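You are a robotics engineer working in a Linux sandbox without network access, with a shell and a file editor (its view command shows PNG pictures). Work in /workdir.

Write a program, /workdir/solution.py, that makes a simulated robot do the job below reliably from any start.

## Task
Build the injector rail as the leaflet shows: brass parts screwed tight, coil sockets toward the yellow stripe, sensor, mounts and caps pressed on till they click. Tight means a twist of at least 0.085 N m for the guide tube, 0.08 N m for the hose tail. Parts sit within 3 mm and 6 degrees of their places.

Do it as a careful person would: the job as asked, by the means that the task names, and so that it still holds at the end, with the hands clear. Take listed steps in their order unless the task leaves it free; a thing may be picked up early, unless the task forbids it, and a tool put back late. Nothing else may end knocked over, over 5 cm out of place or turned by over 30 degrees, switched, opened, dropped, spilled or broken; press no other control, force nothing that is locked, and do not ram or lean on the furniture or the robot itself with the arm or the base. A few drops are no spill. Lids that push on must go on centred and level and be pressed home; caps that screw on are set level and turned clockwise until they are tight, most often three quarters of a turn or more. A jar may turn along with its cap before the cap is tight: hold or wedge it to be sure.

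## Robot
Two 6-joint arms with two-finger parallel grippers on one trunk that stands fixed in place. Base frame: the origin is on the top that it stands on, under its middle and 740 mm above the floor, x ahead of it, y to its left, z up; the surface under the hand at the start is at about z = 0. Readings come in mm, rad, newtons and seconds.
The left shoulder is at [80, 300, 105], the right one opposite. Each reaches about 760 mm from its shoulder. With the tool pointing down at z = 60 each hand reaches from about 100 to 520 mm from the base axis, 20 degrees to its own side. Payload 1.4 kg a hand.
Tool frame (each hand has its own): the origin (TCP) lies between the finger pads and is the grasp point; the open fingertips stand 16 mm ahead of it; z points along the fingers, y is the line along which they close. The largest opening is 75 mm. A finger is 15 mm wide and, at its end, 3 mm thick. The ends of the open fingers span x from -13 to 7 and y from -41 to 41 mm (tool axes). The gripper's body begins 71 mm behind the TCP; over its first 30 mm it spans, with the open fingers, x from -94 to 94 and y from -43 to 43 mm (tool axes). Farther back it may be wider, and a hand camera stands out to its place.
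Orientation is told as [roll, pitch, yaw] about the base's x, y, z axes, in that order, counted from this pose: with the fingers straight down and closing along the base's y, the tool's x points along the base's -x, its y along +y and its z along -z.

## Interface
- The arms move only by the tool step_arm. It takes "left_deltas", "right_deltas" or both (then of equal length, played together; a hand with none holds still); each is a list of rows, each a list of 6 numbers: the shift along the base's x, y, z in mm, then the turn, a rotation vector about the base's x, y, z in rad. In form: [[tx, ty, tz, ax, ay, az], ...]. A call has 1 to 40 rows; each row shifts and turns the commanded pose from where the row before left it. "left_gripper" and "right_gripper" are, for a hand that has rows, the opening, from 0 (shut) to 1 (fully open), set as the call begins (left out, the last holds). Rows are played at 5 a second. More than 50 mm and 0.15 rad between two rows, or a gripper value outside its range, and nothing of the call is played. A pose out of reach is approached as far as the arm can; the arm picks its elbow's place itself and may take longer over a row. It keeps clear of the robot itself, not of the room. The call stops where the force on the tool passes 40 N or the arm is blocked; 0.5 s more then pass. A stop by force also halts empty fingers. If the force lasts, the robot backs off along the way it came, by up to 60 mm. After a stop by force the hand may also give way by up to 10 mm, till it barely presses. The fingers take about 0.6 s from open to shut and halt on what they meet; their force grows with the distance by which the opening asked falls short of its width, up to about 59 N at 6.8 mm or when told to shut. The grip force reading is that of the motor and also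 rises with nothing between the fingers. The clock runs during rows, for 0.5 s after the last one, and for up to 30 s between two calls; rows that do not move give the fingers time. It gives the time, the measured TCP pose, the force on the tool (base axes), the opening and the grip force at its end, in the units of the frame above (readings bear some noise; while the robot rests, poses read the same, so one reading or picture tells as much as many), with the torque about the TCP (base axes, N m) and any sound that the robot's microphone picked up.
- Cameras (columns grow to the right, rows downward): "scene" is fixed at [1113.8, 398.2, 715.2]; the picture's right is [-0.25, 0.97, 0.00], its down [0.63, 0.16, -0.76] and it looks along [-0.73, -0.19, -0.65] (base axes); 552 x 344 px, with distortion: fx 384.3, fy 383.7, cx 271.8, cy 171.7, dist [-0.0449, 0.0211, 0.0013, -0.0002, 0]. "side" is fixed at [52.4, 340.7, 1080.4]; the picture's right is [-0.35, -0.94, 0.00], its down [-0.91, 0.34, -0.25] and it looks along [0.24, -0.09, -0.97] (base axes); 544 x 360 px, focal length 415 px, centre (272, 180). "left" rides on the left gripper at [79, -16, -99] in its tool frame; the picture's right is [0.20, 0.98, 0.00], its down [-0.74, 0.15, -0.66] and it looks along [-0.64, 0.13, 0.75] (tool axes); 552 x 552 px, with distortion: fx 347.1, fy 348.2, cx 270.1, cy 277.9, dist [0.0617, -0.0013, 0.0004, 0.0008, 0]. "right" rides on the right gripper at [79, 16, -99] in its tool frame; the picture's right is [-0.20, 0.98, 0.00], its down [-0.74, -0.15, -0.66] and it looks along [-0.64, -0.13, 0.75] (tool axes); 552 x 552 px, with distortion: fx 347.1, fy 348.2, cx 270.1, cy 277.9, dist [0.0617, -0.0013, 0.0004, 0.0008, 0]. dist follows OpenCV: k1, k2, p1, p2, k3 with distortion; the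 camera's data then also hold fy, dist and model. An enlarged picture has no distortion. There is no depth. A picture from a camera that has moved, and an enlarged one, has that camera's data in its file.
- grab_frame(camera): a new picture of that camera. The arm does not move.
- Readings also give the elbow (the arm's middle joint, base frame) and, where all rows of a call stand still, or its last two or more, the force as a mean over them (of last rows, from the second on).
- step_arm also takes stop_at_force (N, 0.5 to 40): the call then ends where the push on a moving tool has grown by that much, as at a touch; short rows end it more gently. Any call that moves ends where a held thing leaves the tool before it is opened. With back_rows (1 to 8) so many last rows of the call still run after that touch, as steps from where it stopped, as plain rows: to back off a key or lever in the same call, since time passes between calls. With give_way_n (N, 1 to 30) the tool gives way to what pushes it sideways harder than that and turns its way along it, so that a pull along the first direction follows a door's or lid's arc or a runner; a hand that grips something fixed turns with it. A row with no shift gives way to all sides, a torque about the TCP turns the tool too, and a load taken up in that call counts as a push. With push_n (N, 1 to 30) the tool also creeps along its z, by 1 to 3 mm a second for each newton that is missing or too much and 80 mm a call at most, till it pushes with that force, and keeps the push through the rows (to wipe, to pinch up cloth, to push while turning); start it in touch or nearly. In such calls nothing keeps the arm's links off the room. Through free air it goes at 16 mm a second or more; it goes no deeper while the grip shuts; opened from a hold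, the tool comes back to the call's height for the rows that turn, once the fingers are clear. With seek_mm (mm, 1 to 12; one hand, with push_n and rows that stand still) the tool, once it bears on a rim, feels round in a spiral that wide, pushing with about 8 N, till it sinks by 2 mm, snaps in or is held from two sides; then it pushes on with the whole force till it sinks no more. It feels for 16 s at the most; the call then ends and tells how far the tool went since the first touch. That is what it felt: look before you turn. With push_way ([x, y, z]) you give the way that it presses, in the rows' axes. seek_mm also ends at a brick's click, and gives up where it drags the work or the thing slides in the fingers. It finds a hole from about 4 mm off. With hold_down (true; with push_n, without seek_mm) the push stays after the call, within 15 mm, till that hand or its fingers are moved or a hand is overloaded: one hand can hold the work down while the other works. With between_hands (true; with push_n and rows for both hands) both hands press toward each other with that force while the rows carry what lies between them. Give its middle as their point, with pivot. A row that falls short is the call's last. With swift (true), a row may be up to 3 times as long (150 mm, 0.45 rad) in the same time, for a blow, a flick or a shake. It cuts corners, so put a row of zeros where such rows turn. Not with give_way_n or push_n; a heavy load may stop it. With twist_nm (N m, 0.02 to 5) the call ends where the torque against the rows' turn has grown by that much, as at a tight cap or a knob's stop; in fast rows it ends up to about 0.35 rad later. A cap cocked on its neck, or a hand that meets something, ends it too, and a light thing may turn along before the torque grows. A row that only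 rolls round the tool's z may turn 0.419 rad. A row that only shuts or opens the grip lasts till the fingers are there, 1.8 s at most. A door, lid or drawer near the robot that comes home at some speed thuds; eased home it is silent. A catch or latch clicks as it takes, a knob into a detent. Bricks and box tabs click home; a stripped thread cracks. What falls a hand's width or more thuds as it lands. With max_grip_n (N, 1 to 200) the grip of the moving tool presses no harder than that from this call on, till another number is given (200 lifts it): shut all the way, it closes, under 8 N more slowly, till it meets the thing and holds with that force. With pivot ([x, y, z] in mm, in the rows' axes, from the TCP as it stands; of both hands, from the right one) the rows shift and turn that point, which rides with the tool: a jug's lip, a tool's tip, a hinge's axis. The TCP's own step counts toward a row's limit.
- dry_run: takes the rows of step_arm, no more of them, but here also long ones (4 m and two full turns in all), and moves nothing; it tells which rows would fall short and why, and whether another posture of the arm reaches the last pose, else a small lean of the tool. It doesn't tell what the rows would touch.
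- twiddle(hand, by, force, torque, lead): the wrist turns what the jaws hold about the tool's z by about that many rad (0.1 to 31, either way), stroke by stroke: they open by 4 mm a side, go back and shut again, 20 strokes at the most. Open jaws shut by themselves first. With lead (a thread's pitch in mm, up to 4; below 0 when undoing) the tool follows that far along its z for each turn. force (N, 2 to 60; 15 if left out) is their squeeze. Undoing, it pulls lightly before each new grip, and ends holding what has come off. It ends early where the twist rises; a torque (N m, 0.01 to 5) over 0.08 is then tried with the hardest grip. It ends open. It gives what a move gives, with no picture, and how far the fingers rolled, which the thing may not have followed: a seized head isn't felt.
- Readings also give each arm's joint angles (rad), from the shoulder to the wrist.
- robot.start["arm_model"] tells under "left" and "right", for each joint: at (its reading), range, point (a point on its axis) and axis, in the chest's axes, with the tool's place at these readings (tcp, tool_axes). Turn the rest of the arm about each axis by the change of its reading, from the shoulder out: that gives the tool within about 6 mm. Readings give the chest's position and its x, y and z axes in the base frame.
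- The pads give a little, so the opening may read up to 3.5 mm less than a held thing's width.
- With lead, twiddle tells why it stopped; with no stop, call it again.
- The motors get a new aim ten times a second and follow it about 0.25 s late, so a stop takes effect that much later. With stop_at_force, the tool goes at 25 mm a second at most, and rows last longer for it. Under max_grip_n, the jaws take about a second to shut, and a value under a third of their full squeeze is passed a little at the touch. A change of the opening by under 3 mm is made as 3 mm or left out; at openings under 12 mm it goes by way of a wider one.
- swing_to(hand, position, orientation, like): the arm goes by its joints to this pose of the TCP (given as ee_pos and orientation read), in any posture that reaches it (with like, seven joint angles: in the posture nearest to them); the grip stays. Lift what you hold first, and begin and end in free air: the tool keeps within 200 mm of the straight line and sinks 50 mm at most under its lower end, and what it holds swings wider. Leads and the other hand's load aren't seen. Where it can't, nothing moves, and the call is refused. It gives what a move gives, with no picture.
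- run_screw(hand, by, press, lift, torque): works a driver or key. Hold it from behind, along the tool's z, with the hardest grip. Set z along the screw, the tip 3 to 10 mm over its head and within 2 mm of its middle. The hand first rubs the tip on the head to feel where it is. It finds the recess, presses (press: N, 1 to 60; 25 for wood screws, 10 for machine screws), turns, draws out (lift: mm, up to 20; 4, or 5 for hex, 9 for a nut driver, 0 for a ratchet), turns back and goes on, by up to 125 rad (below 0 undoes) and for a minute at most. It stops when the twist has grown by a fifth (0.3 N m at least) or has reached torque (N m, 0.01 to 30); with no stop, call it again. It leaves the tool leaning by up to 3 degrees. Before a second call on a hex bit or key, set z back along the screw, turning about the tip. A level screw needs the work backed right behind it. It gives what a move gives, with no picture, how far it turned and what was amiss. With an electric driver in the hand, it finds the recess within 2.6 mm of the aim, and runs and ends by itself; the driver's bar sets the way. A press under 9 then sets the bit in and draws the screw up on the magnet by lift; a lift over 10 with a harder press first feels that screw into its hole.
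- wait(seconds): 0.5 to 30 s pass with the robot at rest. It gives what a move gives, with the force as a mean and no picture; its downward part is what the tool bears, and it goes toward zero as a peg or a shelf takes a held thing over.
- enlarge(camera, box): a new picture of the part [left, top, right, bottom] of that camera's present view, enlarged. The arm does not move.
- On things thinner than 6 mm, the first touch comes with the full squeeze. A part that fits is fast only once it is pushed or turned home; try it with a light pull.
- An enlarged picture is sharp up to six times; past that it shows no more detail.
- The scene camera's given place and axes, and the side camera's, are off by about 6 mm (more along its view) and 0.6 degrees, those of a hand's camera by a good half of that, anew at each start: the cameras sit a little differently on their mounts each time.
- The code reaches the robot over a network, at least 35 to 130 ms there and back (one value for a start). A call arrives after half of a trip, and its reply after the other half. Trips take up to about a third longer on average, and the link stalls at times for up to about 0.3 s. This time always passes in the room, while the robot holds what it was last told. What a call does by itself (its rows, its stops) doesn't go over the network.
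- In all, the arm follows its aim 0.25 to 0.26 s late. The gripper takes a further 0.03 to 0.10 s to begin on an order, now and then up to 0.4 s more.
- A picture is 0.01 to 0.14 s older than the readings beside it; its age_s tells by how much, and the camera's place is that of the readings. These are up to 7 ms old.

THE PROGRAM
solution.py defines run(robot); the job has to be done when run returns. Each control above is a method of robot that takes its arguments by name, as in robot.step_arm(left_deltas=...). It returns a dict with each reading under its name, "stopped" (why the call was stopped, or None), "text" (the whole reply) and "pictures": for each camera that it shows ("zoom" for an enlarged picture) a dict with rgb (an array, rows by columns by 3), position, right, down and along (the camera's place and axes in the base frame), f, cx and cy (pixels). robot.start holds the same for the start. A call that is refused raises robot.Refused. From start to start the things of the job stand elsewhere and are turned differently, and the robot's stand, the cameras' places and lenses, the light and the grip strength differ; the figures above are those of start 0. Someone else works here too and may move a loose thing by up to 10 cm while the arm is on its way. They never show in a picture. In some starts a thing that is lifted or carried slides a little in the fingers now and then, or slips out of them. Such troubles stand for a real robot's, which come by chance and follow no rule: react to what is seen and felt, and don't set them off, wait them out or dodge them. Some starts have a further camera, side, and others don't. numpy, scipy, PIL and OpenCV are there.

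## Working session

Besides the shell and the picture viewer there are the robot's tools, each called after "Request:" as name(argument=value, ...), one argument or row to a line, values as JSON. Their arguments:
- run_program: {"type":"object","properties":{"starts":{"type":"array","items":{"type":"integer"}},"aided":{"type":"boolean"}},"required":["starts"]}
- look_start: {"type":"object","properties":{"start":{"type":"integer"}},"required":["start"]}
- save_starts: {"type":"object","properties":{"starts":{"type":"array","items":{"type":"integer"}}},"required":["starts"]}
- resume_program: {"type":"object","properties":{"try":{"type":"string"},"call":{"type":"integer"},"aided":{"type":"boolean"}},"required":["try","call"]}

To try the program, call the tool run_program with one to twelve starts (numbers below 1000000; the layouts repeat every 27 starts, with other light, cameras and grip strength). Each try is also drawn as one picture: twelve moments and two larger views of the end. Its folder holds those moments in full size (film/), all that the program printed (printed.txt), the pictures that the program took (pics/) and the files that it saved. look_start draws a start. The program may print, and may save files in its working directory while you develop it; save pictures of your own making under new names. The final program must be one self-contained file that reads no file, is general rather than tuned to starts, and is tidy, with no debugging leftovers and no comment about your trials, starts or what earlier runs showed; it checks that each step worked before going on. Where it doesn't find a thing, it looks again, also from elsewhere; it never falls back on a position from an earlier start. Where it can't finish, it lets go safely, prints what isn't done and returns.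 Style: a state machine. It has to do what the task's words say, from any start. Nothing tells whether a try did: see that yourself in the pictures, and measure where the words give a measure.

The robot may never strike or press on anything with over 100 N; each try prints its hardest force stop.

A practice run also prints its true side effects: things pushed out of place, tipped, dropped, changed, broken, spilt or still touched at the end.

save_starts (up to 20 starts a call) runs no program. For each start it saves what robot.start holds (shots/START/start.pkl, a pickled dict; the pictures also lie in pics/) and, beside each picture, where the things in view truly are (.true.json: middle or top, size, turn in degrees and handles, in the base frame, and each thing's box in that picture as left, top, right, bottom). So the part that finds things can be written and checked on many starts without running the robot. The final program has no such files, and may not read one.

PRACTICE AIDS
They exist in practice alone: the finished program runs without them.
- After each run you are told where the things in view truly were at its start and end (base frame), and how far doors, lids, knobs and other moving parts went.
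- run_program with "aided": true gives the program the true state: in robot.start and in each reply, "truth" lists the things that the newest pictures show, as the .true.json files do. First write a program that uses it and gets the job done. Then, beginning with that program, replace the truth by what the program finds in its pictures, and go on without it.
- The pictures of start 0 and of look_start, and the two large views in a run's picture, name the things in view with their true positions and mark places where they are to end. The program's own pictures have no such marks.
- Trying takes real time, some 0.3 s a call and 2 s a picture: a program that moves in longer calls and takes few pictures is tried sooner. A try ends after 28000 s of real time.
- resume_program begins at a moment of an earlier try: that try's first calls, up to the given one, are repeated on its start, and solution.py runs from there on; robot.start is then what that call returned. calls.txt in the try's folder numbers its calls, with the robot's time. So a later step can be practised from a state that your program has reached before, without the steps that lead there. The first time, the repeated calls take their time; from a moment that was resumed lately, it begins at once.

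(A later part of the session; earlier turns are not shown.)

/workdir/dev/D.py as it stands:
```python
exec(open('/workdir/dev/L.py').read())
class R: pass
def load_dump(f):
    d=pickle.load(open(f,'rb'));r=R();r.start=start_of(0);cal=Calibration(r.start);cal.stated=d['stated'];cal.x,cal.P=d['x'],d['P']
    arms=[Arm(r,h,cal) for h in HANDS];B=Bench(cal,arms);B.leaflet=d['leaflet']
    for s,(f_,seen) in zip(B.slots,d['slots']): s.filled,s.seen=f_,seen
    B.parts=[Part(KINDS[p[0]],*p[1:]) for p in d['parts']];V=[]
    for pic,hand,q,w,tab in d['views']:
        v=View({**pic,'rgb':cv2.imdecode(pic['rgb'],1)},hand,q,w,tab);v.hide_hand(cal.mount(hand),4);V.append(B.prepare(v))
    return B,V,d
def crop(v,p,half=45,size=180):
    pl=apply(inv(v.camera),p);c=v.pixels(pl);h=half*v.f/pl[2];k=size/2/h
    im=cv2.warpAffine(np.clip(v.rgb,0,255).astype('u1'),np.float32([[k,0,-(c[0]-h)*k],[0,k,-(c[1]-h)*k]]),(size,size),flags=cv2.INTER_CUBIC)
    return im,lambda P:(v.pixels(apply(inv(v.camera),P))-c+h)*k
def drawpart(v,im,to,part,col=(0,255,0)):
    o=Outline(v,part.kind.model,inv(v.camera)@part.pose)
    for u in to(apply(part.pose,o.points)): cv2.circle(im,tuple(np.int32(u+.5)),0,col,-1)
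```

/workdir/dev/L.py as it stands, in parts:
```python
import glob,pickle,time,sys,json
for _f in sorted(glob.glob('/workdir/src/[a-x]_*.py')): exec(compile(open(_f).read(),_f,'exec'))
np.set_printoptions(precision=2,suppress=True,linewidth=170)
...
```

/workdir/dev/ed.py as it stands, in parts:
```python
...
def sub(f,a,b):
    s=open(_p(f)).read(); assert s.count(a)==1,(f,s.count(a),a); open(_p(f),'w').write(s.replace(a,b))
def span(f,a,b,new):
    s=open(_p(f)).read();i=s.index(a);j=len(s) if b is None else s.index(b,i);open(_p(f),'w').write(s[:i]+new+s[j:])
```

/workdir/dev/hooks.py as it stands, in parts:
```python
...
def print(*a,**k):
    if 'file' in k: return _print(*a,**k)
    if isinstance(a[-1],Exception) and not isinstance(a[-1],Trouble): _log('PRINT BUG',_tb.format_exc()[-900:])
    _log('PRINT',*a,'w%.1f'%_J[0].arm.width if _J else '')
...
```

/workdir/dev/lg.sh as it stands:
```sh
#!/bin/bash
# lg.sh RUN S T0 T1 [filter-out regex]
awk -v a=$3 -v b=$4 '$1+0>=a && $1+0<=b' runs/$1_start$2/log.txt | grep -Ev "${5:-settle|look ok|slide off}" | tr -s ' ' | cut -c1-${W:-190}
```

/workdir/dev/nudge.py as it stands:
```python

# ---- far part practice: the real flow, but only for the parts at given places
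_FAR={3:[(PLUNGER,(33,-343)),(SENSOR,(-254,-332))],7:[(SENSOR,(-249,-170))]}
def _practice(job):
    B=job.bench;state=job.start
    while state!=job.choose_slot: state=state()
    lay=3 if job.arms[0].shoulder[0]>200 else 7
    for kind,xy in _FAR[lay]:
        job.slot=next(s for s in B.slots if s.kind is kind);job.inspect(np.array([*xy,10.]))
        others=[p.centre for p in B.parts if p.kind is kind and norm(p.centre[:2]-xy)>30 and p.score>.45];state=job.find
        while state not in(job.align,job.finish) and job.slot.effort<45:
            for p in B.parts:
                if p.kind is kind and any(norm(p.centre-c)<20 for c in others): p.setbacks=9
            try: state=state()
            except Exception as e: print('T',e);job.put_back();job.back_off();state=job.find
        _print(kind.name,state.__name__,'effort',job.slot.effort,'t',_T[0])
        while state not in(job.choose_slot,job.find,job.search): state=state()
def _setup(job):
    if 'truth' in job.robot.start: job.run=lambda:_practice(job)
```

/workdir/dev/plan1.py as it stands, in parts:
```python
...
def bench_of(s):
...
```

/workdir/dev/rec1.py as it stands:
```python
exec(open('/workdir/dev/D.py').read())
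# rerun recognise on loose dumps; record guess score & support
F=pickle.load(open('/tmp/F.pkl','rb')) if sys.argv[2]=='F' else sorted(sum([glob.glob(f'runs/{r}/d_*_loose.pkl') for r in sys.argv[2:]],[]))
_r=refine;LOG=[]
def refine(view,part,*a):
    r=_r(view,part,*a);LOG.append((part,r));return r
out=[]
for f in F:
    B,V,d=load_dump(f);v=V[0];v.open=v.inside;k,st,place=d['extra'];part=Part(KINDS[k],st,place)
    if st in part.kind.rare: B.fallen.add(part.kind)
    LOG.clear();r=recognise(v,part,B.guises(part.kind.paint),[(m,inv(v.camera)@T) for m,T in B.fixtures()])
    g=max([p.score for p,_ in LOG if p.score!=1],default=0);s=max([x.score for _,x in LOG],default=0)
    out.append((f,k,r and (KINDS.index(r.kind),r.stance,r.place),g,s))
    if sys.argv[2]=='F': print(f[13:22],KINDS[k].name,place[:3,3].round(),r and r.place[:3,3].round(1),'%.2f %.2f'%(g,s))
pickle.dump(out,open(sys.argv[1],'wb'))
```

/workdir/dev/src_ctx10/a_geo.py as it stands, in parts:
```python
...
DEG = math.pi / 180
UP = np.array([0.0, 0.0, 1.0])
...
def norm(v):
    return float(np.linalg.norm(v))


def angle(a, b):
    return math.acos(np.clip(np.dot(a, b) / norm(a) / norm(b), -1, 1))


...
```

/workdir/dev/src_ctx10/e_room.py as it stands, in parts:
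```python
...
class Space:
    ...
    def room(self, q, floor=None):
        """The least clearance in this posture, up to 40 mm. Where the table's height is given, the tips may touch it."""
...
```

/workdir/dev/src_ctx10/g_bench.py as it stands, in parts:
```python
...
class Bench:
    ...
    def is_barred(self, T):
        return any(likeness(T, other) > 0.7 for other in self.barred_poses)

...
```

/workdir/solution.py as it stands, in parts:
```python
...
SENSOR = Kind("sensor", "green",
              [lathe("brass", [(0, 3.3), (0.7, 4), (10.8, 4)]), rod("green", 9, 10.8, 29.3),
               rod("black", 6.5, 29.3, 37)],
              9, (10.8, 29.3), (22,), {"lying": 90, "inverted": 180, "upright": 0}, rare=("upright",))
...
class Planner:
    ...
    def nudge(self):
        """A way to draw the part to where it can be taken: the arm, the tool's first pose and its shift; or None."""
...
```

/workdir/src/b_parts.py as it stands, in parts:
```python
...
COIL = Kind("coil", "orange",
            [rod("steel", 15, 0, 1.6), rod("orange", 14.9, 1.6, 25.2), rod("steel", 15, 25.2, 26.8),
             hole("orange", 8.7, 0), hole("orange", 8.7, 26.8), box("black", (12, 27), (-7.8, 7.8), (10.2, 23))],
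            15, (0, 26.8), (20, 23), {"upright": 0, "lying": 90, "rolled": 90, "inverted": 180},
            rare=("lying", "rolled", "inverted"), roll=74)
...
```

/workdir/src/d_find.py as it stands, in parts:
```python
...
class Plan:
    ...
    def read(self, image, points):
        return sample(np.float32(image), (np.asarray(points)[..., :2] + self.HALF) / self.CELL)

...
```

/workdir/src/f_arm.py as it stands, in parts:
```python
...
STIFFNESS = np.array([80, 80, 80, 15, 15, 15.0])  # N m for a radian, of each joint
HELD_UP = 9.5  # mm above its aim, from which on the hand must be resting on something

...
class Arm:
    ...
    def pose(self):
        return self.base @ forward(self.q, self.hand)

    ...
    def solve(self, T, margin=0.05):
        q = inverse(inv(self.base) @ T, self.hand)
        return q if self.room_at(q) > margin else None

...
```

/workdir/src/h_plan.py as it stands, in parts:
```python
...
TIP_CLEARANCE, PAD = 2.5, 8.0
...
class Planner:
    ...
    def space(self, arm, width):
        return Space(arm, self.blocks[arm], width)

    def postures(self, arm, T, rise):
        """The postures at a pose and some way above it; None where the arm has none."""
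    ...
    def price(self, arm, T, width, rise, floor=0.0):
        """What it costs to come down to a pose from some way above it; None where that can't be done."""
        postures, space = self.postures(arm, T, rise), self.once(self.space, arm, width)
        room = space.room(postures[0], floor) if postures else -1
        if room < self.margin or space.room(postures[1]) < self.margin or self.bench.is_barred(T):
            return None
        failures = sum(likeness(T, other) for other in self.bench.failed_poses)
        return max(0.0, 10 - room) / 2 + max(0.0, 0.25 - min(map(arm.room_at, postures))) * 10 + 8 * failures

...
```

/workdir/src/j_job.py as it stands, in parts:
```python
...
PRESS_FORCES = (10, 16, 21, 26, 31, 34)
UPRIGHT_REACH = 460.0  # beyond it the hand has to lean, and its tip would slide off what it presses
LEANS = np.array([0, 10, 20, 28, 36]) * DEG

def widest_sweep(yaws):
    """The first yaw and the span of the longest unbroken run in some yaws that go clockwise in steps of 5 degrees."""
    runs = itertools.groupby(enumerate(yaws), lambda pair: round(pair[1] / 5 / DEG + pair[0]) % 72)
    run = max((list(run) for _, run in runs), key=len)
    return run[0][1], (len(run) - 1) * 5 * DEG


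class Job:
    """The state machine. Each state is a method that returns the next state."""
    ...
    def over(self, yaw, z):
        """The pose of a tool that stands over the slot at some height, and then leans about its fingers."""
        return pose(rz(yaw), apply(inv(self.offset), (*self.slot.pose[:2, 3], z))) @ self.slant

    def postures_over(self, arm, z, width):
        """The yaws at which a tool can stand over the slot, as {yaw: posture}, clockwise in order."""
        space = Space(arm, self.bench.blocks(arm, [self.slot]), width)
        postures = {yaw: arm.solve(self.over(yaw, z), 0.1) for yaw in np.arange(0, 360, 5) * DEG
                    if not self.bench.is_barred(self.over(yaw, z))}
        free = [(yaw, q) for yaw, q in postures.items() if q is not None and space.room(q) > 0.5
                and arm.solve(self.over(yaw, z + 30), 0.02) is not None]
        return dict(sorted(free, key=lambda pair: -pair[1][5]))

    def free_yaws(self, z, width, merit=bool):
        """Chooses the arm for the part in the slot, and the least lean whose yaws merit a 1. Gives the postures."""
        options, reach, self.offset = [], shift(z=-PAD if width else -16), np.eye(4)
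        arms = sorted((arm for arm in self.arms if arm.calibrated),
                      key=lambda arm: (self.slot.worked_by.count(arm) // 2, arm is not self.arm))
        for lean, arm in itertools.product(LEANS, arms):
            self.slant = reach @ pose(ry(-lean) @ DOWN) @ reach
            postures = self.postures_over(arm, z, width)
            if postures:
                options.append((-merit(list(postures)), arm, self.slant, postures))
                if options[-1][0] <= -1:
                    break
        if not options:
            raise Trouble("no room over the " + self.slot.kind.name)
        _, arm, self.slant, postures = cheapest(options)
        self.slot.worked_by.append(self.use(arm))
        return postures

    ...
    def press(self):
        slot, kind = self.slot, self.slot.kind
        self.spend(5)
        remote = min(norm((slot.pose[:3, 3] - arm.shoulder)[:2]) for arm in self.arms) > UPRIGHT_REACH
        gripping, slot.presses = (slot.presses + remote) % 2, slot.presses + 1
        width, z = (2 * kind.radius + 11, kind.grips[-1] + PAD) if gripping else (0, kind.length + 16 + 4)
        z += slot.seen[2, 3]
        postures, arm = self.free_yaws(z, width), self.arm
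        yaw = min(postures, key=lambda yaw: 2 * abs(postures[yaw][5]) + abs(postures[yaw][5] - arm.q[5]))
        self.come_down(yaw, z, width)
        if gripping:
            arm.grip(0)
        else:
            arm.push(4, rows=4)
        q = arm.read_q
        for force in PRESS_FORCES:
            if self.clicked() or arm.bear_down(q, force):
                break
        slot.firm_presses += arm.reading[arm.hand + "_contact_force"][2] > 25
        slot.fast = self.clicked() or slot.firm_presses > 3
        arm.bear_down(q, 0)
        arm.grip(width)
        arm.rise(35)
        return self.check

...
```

```bash
cd /workdir && W=200 dev/lg.sh 035 84 0 9660 "look ok|held|CHECK" | head -34
```

```text
 456.0 seated sensor p[-0.2 0. -0.2] ax[-0.5 -0.9 57.3] yaw -1.6 sup 0.82 len 44
 456.0 PRESS #1 
 456.0 right [ 1.7 -0.4 0.1 -3.8 0.1 2.1 -1.6 4.1 -2.2 0.2 0. 0.1 0.1 -0.1 0.2 -0. -1.8 0.1 1.2 -0.6 -0.3]
 461.7 [35.8 35.1 64.1 66.7 0.6 -1.4] [35.8 35.2 0. 64.1 66.6 89.5 1.5] [0.1, 0.1, 105.0] [1.0, 0.0, 0.0] sup 0.62 [ 0.7 -0.2 1.2] [0.1 0.6 0. ]
 464.0 [36.1 41.7 49.2 74.8 0.5 -1.6] [36.1 41.6 0. 49.3 74.7 89.5 1.6] [0.1, 0.1, 105.0] [1.0, 0.0, 0.0] sup 0.69 [-0.1 -0.5 1. ] [ 0.2 0.1 -0. ]
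 466.1 [36.4 46.6 39.8 78.9 0.2 -1.7] [36.4 46.6 0. 39.7 78.9 89.7 1.7] [0.1, 0.1, 105.0] [1.0, 0.0, 0.0] sup 0.67 [ 1.9 -2.3 -1.1] [ 0.1 0.5 -0.2]
 468.2 [36.4 51.3 30.7 83.3 -0. -2. ] [36.4 51.1 0. 30.9 83.1 90. 1.9] [0.1, 0.1, 105.0] [1.0, 0.0, 0.0] sup 0.62 [ 5.7 -4.8 -1.9] [ 0.2 0.5 -0.2]
 470.3 [36.5 55.5 21.2 88.3 -0.2 -2. ] [36.5 55.7 0. 20.8 88.5 90.2 2. ] [0.1, 0.1, 105.0] [1.0, 0.0, 0.0] sup 0.61 [ 9.9 -11. -4.1] [ 0.4 0.9 -0.6]
 472.3 [35.9 46.9 40.1 78.8 0.3 -1.4] [36. 46.8 0. 40.2 78.8 89.8 1.4] [0.1, 0.1, 105.0] [1.0, 0.0, 0.0] sup 0.65 [ 1.3 -2. 0.3] [ 0.1 0.4 -0.1]
 474.7 [36. 35.7 64.2 66.4 0.3 -1.4] [36. 35.6 0. 64.4 66.3 89.7 1.5] [0.1, 0.1, 105.0] [1.0, 0.0, 0.0] sup 0.53 [ 0.2 -0.2 0.9] [0.2 0.3 0.1]
 477.3 [36.5 44.5 30.4 87.4 -0.2 -2.3] [36.5 44.3 0. 30.8 87.1 90.2 2.3] [0.1, 0.1, 105.0] [1.0, 0.0, 0.0] sup 0.67 [ 5.4 -3.3 -2. ] [ 0. 0.5 -0.2]
 479.9 [36.4 58.9 30.9 75.4 -0.2 -2.1] [36.4 59.1 0. 30.7 75.5 90.2 2.2] [0.1, 0.1, 105.0] [1.0, 0.0, 0.0] sup 0.50 [ 5.7 -6.4 -2.5] [ 0.3 0.6 -0.4]
 485.3 left [ 0.9 -0.3 0.1 0.9 1.9 -0.9 -2.3 -0.4 -2.4 0.1 -0.3 -0. 0.1 0. 0.5 -0.1 1.8 -0.6 -1.3 0.1 -0.7]
 489.5 [-30.8 34.7 64.4 61.1 -2. 1.3] [30.8 34.6 0. 64.6 61. 88. 1.4] [0.1, 0.1, 105.0] [1.0, 0.0, 0.0] sup 0.59 [-0. -0.8 -0.7] [ 0.4 -0.3 0.4]
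 491.6 [-30.8 41.1 51. 68.1 -2. 1.4] [30.8 41.2 0. 50.8 68.2 88. 1.4] [0.1, 0.1, 105.0] [1.0, 0.0, 0.0] sup 0.64 [-0. -0.5 -0.3] [ 0.2 -0.1 0.2]
 493.8 [-30.9 47. 39.6 73.9 -2. 1.2] [30.9 46.9 0. 39.7 73.8 88. 1.2] [0.1, 0.1, 105.0] [1.0, 0.0, 0.0] sup 0.64 [-0.1 0.2 -1. ] [ 0.1 -0. 0.2]
 496.0 [-30.8 53. 27.4 80.2 -2. 1.2] [30.8 52.8 0. 27.8 79.9 88. 1.2] [0.1, 0.1, 105.0] [1.0, 0.0, 0.0] sup 0.65 [-0.3 0.2 -1.4] [-0. -0.1 0.1]
 498.1 [-30.8 56.3 19.7 84.6 -2. 1.1] [30.8 56.3 0. 19.5 84.6 88. 1.1] [0.1, 0.1, 105.0] [1.0, 0.0, 0.0] sup 0.67 [-1.8 0.1 -2.4] [-0. -0. 0.1]
 500.2 [-30.9 47.8 38.4 75. -2. 1.1] [30.9 47.7 0. 38.6 74.8 88. 1.1] [0.1, 0.1, 105.0] [1.0, 0.0, 0.0] sup 0.64 [-0.5 0.1 -1.5] [0.2 0. 0.2]
 502.3 [-30.9 35.3 64.5 61.5 -1.7 0.9] [30.9 35.3 0. 64.6 61.3 88.3 0.9] [0.1, 0.1, 105.0] [1.0, 0.0, 0.0] sup 0.59 [ 0.1 -1. -1.1] [ 0.3 -0.2 0.3]
 504.9 [-30.9 44.4 30.4 84.4 -1.8 0.7] [30.9 44.5 0. 30.4 84.4 88.2 0.8] [0.1, 0.1, 105.0] [1.0, 0.0, 0.0] sup 0.67 [-0.2 0.6 -1.8] [-0. -0.1 0.2]
 507.6 [-30.9 58.7 31.2 70.4 -1.7 0.8] [31. 58.6 0. 31.3 70.4 88.3 0.8] [0.1, 0.1, 105.0] [1.0, 0.0, 0.0] sup 0.59 [-0.5 -0.5 -0.4] [ 0.3 -0.2 0.2]
```

```bash
cd /workdir && python - <<'E'
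exec(open('dev/ed.py').read())
sub('j_job.py','''        remote = min(norm((slot.pose[:3, 3] - arm.shoulder)[:2]) for arm in self.arms) > UPRIGHT_REACH
        gripping, slot.presses = (slot.presses + remote) % 2, slot.presses + 1
''','''        gripping, slot.presses = slot.presses % 3 == 1, slot.presses + 1
''')
sub('j_job.py','UPRIGHT_REACH = 460.0  # beyond it the hand has to lean, and its tip would slide off what it presses\n','')
sub('j_job.py','[0, 10, 20, 28, 36]','[0, 10, 20, 28, 36, 44]')
span('j_job.py','        postures = {yaw: arm.solve(self.over(yaw, z), 0.1)','    def free_yaws','''        free = []
        for yaw in np.arange(0, 360, 5) * DEG:
            q, above = arm.solve(self.over(yaw, z), 0.1), arm.solve(self.over(yaw, z + 30), 0.02)
            if (q is not None and above is not None and above[2] > STRAIGHT_ELBOW and space.room(q) > 0.5
                    and not self.bench.is_barred(self.over(yaw, z))):
                free.append((yaw, q))
        return dict(sorted(free, key=lambda pair: -pair[1][5]))

''')
sub('f_arm.py','HELD_UP = ','STRAIGHT_ELBOW = 0.75  # below this angle the readings may stray by more than the calibration can follow\nHELD_UP = ')
sub('h_plan.py','''        return max(0.0, 10 - room) / 2 + max(0.0, 0.25 - min(map(arm.room_at, postures))) * 10 + 8 * failures''','''        strain = max(0.0, 0.25 - min(map(arm.room_at, postures)), STRAIGHT_ELBOW + 0.1 - postures[1][2])
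        return max(0.0, 10 - room) / 2 + 10 * strain + 8 * failures''')
E
cat > dev/lean1.py <<'E'
import sys;A=sys.argv[1:];sys.argv=sys.argv[:1];__name__='x'
exec(open('/workdir/dev/plan1.py').read())
for s in range(27):
  for STRAIGHT_ELBOW in(0,.75):
    B,arms=bench_of(s);B.parts=[];job=Job.__new__(Job);job.bench=B;job.arms=arms;job.arm=arms[0];job.use=lambda a:a;out=[]
    for a in arms: a.calibrated=a is arms[0] or s==3
    for slot in B.slots:
        slot.filled=True;job.slot=slot;k=slot.kind
        try:
          if slot.fastening=='press': P=job.free_yaws(slot.pose[2,3]+k.length+22,0)
          elif slot.fastening: P=job.free_yaws(slot.pose[2,3]+k.grips[-1]+PAD+3,2*k.radius+11,lambda y:widest_sweep(y)[1]/1.2)
          elif k is COIL: P=job.free_yaws(slot.pose[2,3]+k.grips[-1]+PAD,37,lambda yaws: np.abs(np.cos(np.array(yaws))).max() + 0.1)
          else: continue
        except Trouble: out.append(k.name[:2]+'FAIL');continue
        l=round(angle(job.slant[:3,2],-UP)/DEG)
        if l or widest_sweep(list(P))[1]<1.2 and slot.fastening=='screw': out.append('%s%s%d'%(k.name[:2],slot.worked_by[-1].hand[0].upper(),l)+('/%d'%(widest_sweep(list(P))[1]/DEG))*(slot.fastening=='screw'))
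    if out: print(s,STRAIGHT_ELBOW,*out)
E
python dev/lean1.py; cat /tmp/rec_new.txt; ls -la /tmp/new.pkl
```

```text
3 0 guR28/115 guL20/85 guR10/135 guL10/190 moR20 seR28 coR20 coL20 caL28 caR20 caL20 caL10
3 0.75 guR28/90 guR20/105 guR10/135 guL10/190 moR28 seR36 coR28 coR20 caR28 caR20 caL20 caR10
-rw-r--r-- 1 agent agent 185757 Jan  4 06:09 /tmp/new.pkl
```

```bash
cd /workdir && sed -i "s#glob.glob('/workdir/src/\[a-x\]_\*.py')#glob.glob(__import__('os').environ.get('SRC','/workdir/src')+'/[a-x]_*.py')#" dev/L.py && (SRC=/workdir/dev/src_ctx10 python dev/rec1.py /tmp/old.pkl '029_*' '030_*' > /tmp/rec_old.txt 2>&1 &) ; python - <<'E'
s=open('dev/nudge.py').read()
s=s.replace(",(SENSOR,(-254,-332))","").replace("        while state not in(job.choose_slot,job.find,job.search): state=state()\n","").replace("job.slot.effort<45","job.slot.effort<55")
s=s.replace("any(norm(p.centre-c)<20 for c in others)","(any(norm(p.centre-c)<20 for c in others) or p.centre[0]<-60 or p.centre[1]>0)")
open('dev/nudge.py','w').write(s)
E
cat src/*.py dev/hooks.py dev/nudge.py > solution.py
```

```text
(no output)
```

Request:
run_program(
  starts=[3,30],
  aided=true,
)

```text
start 3: the program ran to its end; ended at 504 s after 233 calls; force stops 0; side effects: none; picture: runs/036_start3/film.png
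truly, at the start (base frame, mm): plunger middle [557.0, -221.0, 13.0], turned -95.0 degrees; injector coil middle [174.0, 228.0, 14.0], turned 94.0 degrees; plunger middle [304.0, -142.0, 13.0], turned 97.0 degrees; injector coil middle [420.0, 165.0, 14.0], turned 163.0 degrees; plunger middle [490.0, -128.0, 13.0], turned 68.0 degrees; injector coil middle [230.0, 99.0, 14.0], turned 178.0 degrees; plunger middle [769.0, -39.0, 13.0], turned -108.0 degrees; injector coil middle [191.0, 16.0, 14.0], turned 142.0 degrees; guide tube middle [427.0, 95.0, 10.0], turned -14.0 degrees; coil cap middle [301.0, 75.0, 8.0], turned -39.0 degrees; guide tube middle [257.0, 185.0, 10.0], turned 58.0 degrees; coil cap middle [714.0, -43.0, 8.0], turned 1.0 degrees; guide tube middle [323.0, -93.0, 10.0], turned -32.0 degrees; coil cap middle [396.0, -129.0, 8.0], turned -171.0 degrees; guide tube middle [169.0, -67.0, 10.0], turned 81.0 degrees; coil cap middle [687.0, 147.0, 8.0], turned 66.0 degrees
truly, at the end (base frame, mm): plunger middle [557.0, -221.0, 13.0], turned -95.0 degrees; injector coil middle [174.0, 228.0, 14.0], turned 94.0 degrees; plunger middle [304.0, -142.0, 13.0], turned 97.0 degrees; injector coil middle [420.0, 165.0, 14.0], turned 163.0 degrees; plunger middle [490.0, -128.0, 13.0], turned 68.0 degrees; injector coil middle [230.0, 99.0, 14.0], turned 178.0 degrees; plunger middle [753.0, -30.0, 6.0], turned -119.0 degrees; injector coil middle [191.0, 16.0, 14.0], turned 142.0 degrees; guide tube middle [427.0, 95.0, 10.0], turned -14.0 degrees; coil cap middle [301.0, 75.0, 8.0], turned -39.0 degrees; guide tube middle [257.0, 185.0, 10.0], turned 58.0 degrees; coil cap middle [650.0, -64.0, 8.0], turned -13.0 degrees; guide tube middle [323.0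, -93.0, 10.0], turned -32.0 degrees; coil cap middle [396.0, -129.0, 8.0], turned -171.0 degrees; guide tube middle [169.0, -67.0, 10.0], turned 81.0 degrees; coil cap middle [687.0, 147.0, 8.0], turned 66.0 degrees
plunger g effort 56.69999999999999 t 504.3
t 504 .................... effort 56 cpu 151

start 30: the program ran to its end; ended at 603 s after 267 calls; force stops 0; side effects: none; picture: runs/036_start30/film.png
truly, at the start (base frame, mm): plunger middle [557.0, -221.0, 13.0], turned -95.0 degrees; injector coil middle [174.0, 228.0, 14.0], turned 94.0 degrees; plunger middle [304.0, -142.0, 13.0], turned 97.0 degrees; injector coil middle [420.0, 165.0, 14.0], turned 163.0 degrees; plunger middle [490.0, -128.0, 13.0], turned 68.0 degrees; injector coil middle [230.0, 99.0, 14.0], turned 178.0 degrees; plunger middle [769.0, -39.0, 13.0], turned -108.0 degrees; injector coil middle [191.0, 16.0, 14.0], turned 142.0 degrees; guide tube middle [427.0, 95.0, 10.0], turned -14.0 degrees; coil cap middle [301.0, 75.0, 8.0], turned -39.0 degrees; guide tube middle [257.0, 185.0, 10.0], turned 58.0 degrees; coil cap middle [714.0, -43.0, 8.0], turned 1.0 degrees; guide tube middle [323.0, -93.0, 10.0], turned -32.0 degrees; coil cap middle [396.0, -129.0, 8.0], turned -171.0 degrees; guide tube middle [169.0, -67.0, 10.0], turned 81.0 degrees; coil cap middle [687.0, 147.0, 8.0], turned 66.0 degrees
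truly, at the end (base frame, mm): plunger middle [557.0, -221.0, 13.0], turned -95.0 degrees; injector coil middle [174.0, 228.0, 14.0], turned 94.0 degrees; plunger middle [304.0, -142.0, 13.0], turned 97.0 degrees; injector coil middle [420.0, 165.0, 14.0], turned 163.0 degrees; plunger middle [490.0, -128.0, 13.0], turned 68.0 degrees; injector coil middle [230.0, 99.0, 14.0], turned 178.0 degrees; plunger middle [750.0, -36.0, 6.0], turned -96.0 degrees; injector coil middle [191.0, 16.0, 14.0], turned 142.0 degrees; guide tube middle [427.0, 95.0, 10.0], turned -14.0 degrees; coil cap middle [301.0, 75.0, 8.0], turned -39.0 degrees; guide tube middle [257.0, 185.0, 10.0], turned 58.0 degrees; coil cap middle [594.0, -2.0, 8.0], turned -3.0 degrees; guide tube middle [323.0, -93.0, 10.0], turned -32.0 degrees; coil cap middle [396.0, -129.0, 8.0], turned -171.0 degrees; guide tube middle [169.0, -67.0, 10.0], turned 81.0 degrees; coil cap middle [687.0, 147.0, 8.0], turned 66.0 degrees
plunger g effort 59.19999999999999 t 602.5
t 602 .................... effort 59 cpu 150
```

```bash
cd /workdir && for s in 3 30; do W=130 dev/lg.sh 036 $s 60 630 "settle|look|slide off|parts|FIND|PLAN|REACH|BACK|held" | head -50; echo; done
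```

```text
 80.6 loose plunger upright [ 35.9 -343.3 12.9] sup 0.70 upright d[-2.7 -3.4 -1. ] z-1.0 dyaw 2
 80.6 plan plunger upright [ 33.2 -346.6 11.9] score 0.70 None
 80.6 plan plunger upright [ 33.2 -346.6 11.9] score 0.70 None
 80.6 plan plunger upright [ 33.2 -346.6 11.9] score 0.70 None
 80.6 plan plunger upright [ 33.2 -346.6 11.9] score 0.70 None
 80.6 nudge right tip[ 0. 0. 25.9] ax[ 3.9 -8.4 -3.7] way[-20. 34.6 0. ]
 153.5 loose plunger upright [ 33.2 -346.6 11.9] sup 0.91 upright d[7.8 7.4 0.7] z-0.3 dyaw -9
 153.5 plan plunger upright [ 41. -339.3 12.6] score 0.91 None
 153.5 plan plunger upright [ 41. -339.3 12.6] score 0.91 None
 153.5 nudge left tip[ 0. 0. 25.9] ax[-1.6 -9.4 -3. ] way[91.9 77.1 0. ]
 180.7 loose plunger upright [ 41. -339.3 12.6] sup 0.83 upright d[-8.6 -8.3 0. ] z-0.3 dyaw 7
 180.7 nudge None
 180.7 MAKE_WAY #84 
 180.7 nudge left tip[ 0. 0. 15.] ax[-1.4 -8.2 -5.6] way[17.4 98.5 0. ]
 187.1 loose cap upright [ 29.3 -283.3 7.5] sup 0.81 upright d[-6.1 -7.6 -1.2] z-1.2 dyaw -3
 187.1 nudge left tip[ 0. 0. 15.] ax[-4. -8. -4.4] way[94. 34.2 0. ]
 193.2 loose cap upright [ 23.2 -290.9 6.3] sup 0.88 upright d[ 1.1 -2.3 0.9] z-0.3 dyaw 6
 193.2 DRAW_NEARER #91 
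 199.2 #96 step_arm {'push_n': 2} F [10.5 -4.6 -0.6] M [ 4. 7. -2.] w 0.0 tcp [707.5 -35.8 34.7] | 
 210.4 loose plunger upright [ 32.4 -347.6 12.6] sup 0.81 upright d[-0.8 1. -1.2] z-1.5 dyaw 8
 210.4 plan plunger upright [ 31.7 -346.6 11.4] score 0.81 None
 210.4 plan plunger upright [ 31.7 -346.6 11.4] score 0.81 None
 210.4 nudge right tip[ 0. 0. 25.9] ax[ 5.6 -7.5 -3.5] way[-6.9 39.4 0. ]
 226.9 loose plunger upright [ 31.7 -346.6 11.4] sup 0.18 None
 226.9 DRAW_NEARER #108 
 228.9 PRINT T something is in the way under the hand w0.0
 230.3 SEARCH #110 
 263.0 loose plunger upright [ 35.3 -343.1 12.9] sup 0.80 upright d[ 0.2 -4.4 -0.7] z-0.7 dyaw -0
 263.0 plan plunger upright [ 35.5 -347.5 12.2] score 0.80 None
 263.0 plan plunger upright [ 35.5 -347.5 12.2] score 0.80 None
 263.0 nudge right tip[ 0. 0. 25.9] ax[ 5.5 -7.8 -3. ] way[ 6.9 39.4 0. ]
 272.2 loose plunger upright [ 35.5 -347.5 12.2] sup 0.34 None
 272.2 DRAW_NEARER #128 
 278.8 #133 step_arm {'push_n': 2} F [-4.7 -2.4 2.8] M [-1. 4. -2.] w 0.0 tcp [776.5 -46.5 19. ] | 
 286.9 loose plunger upright [ 42.5 -308.1 12.2] sup 0.60 lying d[ 5.5 -13.5 -4.9] z1.3 dyaw 68
 286.9 plan plunger lying [ 48. -321.6 7.3] score 0.60 None
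 286.9 plan plunger lying [ 48. -321.6 7.3] score 0.60 None
 286.9 nudge None
 286.9 MAKE_WAY #139 
 286.9 nudge right tip[ 16.8 -14.1 12. ] ax[ 3.8 -7.6 -5.3] way[-46. 38.6 0. ]
 307.1 loose cap upright [ 58.1 -271.7 7.5] sup 0.56 lying d[-2.3 4.5 4.8] z0.8 dyaw 59
 307.1 nudge right tip[ 25.6 -21.5 15. ] ax[ 4.2 -8. -4.4] way[-46. 38.6 0. ]
 312.7 loose cap lying [ 55.8 -267.3 12.3] sup 0.95 upright d[-0.6 -4.2 0.2] z5.0 dyaw -66
 312.7 nudge right tip[ 11. -19. 12.] ax[ 3.5 -7.5 -5.6] way[-40. 69.3 0. ]
 319.6 loose cap upright [ 55.2 -271.4 12.5] sup 0.94 upright d[-0.4 4.7 0.3] z5.4 dyaw 7
 319.6 nudge right tip[ 22.5 -18.8 7. ] ax[ 3.8 -7.6 -5.3] way[-61.3 51.4 0. ]
 325.6 loose cap upright [ 54.8 -266.7 12.9] sup 0.98 upright d[3.8 2.8 2.6] z8.0 dyaw -5
 325.6 nudge right tip[ 11. -19. 12.] ax[ 4.1 -7.2 -5.6] way[-40. 69.3 0. ]
 333.2 loose cap upright [ 58.6 -263.9 15.5] sup 0.96 upright d[-3.4 -2.6 -0.9] z7.1 dyaw 6
 333.2 nudge right tip[ 22.5 -18.9 7. ] ax[ 3.8 -7.6 -5.3] way[-61.3 51.4 0. ]

 80.4 loose plunger upright [ 30.2 -339.9 12.9] sup 0.81 upright d[-0.3 -5. -1.5] z-1.5 dyaw -1
 80.4 plan plunger upright [ 29.9 -344.9 11.4] score 0.81 None
 80.4 plan plunger upright [ 29.9 -344.9 11.4] score 0.81 None
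 80.4 plan plunger upright [ 29.9 -344.9 11.4] score 0.81 None
 80.4 plan plunger upright [ 29.9 -344.9 11.4] score 0.81 None
 80.4 nudge right tip[ 0. 0. 25.9] ax[ 4.4 -7.6 -4.7] way[-20. 34.6 0. ]
 158.0 loose plunger upright [ 29.9 -344.9 11.4] sup 0.80 upright d[11.4 6.4 2.1] z0.6 dyaw 1
 158.0 plan plunger upright [ 41.3 -338.5 13.5] score 0.80 None
 158.0 plan plunger upright [ 41.3 -338.5 13.5] score 0.80 None
 158.0 nudge left tip[ 0. 0. 25.9] ax[-1.6 -9.4 -3. ] way[91.9 77.1 0. ]
 183.8 loose plunger upright [ 41.3 -338.5 13.5] sup 0.79 upright d[-10.4 -8.2 0. ] z0.6 dyaw -1
 183.8 nudge None
 183.8 MAKE_WAY #85 
 183.8 nudge left tip[ 0. 0. 15.] ax[-0.7 -7.6 -6.4] way[17.4 98.5 0. ]
 190.6 loose cap upright [ 29.3 -281.6 7.5] sup 0.85 upright d[ -7.8 -11.9 -0.4] z-0.4 dyaw 1
 190.6 nudge left tip[ 0. 0. 15.] ax[ 0.5 -8.5 -5.3] way[40. 69.3 0. ]
 196.9 loose cap upright [ 21.4 -293.5 7.1] sup 0.80 upright d[ 0.9 2.1 -0.1] z-0.5 dyaw 1
 196.9 DRAW_NEARER #93 
 201.3 #96 step_arm {'push_n': 2} F [-8.5 5.4 2.1] M [ 2. -4. 2.] w 0.0 tcp [709.9 -44.8 32.7] | 
 212.6 loose plunger upright [ 30.9 -346.6 13.6] sup 0.82 upright d[-1. 4.1 -1.6] z-1.0 dyaw -3
 212.6 plan plunger upright [ 29.9 -342.5 12. ] score 0.82 None
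 212.6 plan plunger upright [ 29.9 -342.5 12. ] score 0.82 None
 212.6 nudge right tip[ 0. 0. 25.9] ax[ 4.6 -8. -3.7] way[-20. 34.6 0. ]
 226.7 loose plunger upright [ 29.9 -342.5 12. ] sup 0.34 None
 226.7 DRAW_NEARER #107 
 232.8 #112 step_arm {'push_n': 2} F [-3.4 -1.1 2.5] M [ 3. 11. -1.] w 0.0 tcp [770. -50.3 21.7] | 
 246.7 loose plunger upright [ 9.9 -307.9 12. ] sup 0.05 None
 251.1 loose plunger upright [ 37.5 -337.5 12.9] sup 0.82 upright d[-1. -8.4 -0.4] z-0.4 dyaw -5
 251.1 plan plunger upright [ 36.5 -345.9 12.5] score 0.82 None
 251.1 plan plunger upright [ 36.5 -345.9 12.5] score 0.82 None
 251.1 nudge right tip[ 0. 0. 25.9] ax[ 6.2 -7. -3.5] way[-6.9 39.4 0. ]
 262.1 loose plunger upright [ 36.5 -345.9 12.5] sup 0.34 None
 262.1 DRAW_NEARER #127 
 268.2 #132 step_arm {'push_n': 2} F [1.9 1. 2.1] M [ 3. 3. -2.] w 0.0 tcp [774.8 -46.4 21.3] | 
 276.8 loose plunger upright [ 29.5 -306.5 12.5] sup 0.50 lying d[ 15.8 -14.8 -5.6] z0.9 dyaw 99
 276.8 plan plunger lying [ 45.3 -321.3 6.9] score 0.50 None
 276.8 plan plunger lying [ 45.3 -321.3 6.9] score 0.50 None
 276.8 nudge left tip[ 0. 0. 12.] ax[-5.7 -6.8 -4.7] way[30.6 25.7 0. ]
 295.7 loose plunger lying [ 45.3 -321.3 6.9] sup 0.48 None
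 295.7 DRAW_NEARER #143 
 300.4 #146 step_arm {'push_n': 2} F [-1. 0.4 0.4] M [2. 1. 3.] w 0.0 tcp [738.2 -12. 18.7] | 
 313.1 loose plunger lying [ 76. -295.5 6.9] sup 0.00 None
 321.5 loose plunger lying [ 27.6 -325.9 6. ] sup 0.61 lying d[4.1 3.2 0. ] z0.0 dyaw 1
 321.5 plan plunger lying [ 31.7 -322.7 6. ] score 0.61 None
 321.5 plan plunger lying [ 31.7 -322.7 6. ] score 0.61 None
 321.5 nudge None
 321.5 MAKE_WAY #155 
 321.5 nudge right tip[ 3.8 -21.6 12. ] ax[ 2.1 -8. -5.6] way[-13.9 78.8 0. ]
 348.7 loose cap upright [ 20.4 -278.3 7.5] sup 0.91 upright d[4. 3.8 1.3] z1.3 dyaw -2
 348.7 nudge right tip[ 3.8 -21.6 12. ] ax[ 2.8 -7.8 -5.6] way[-13.9 78.8 0. ]
```

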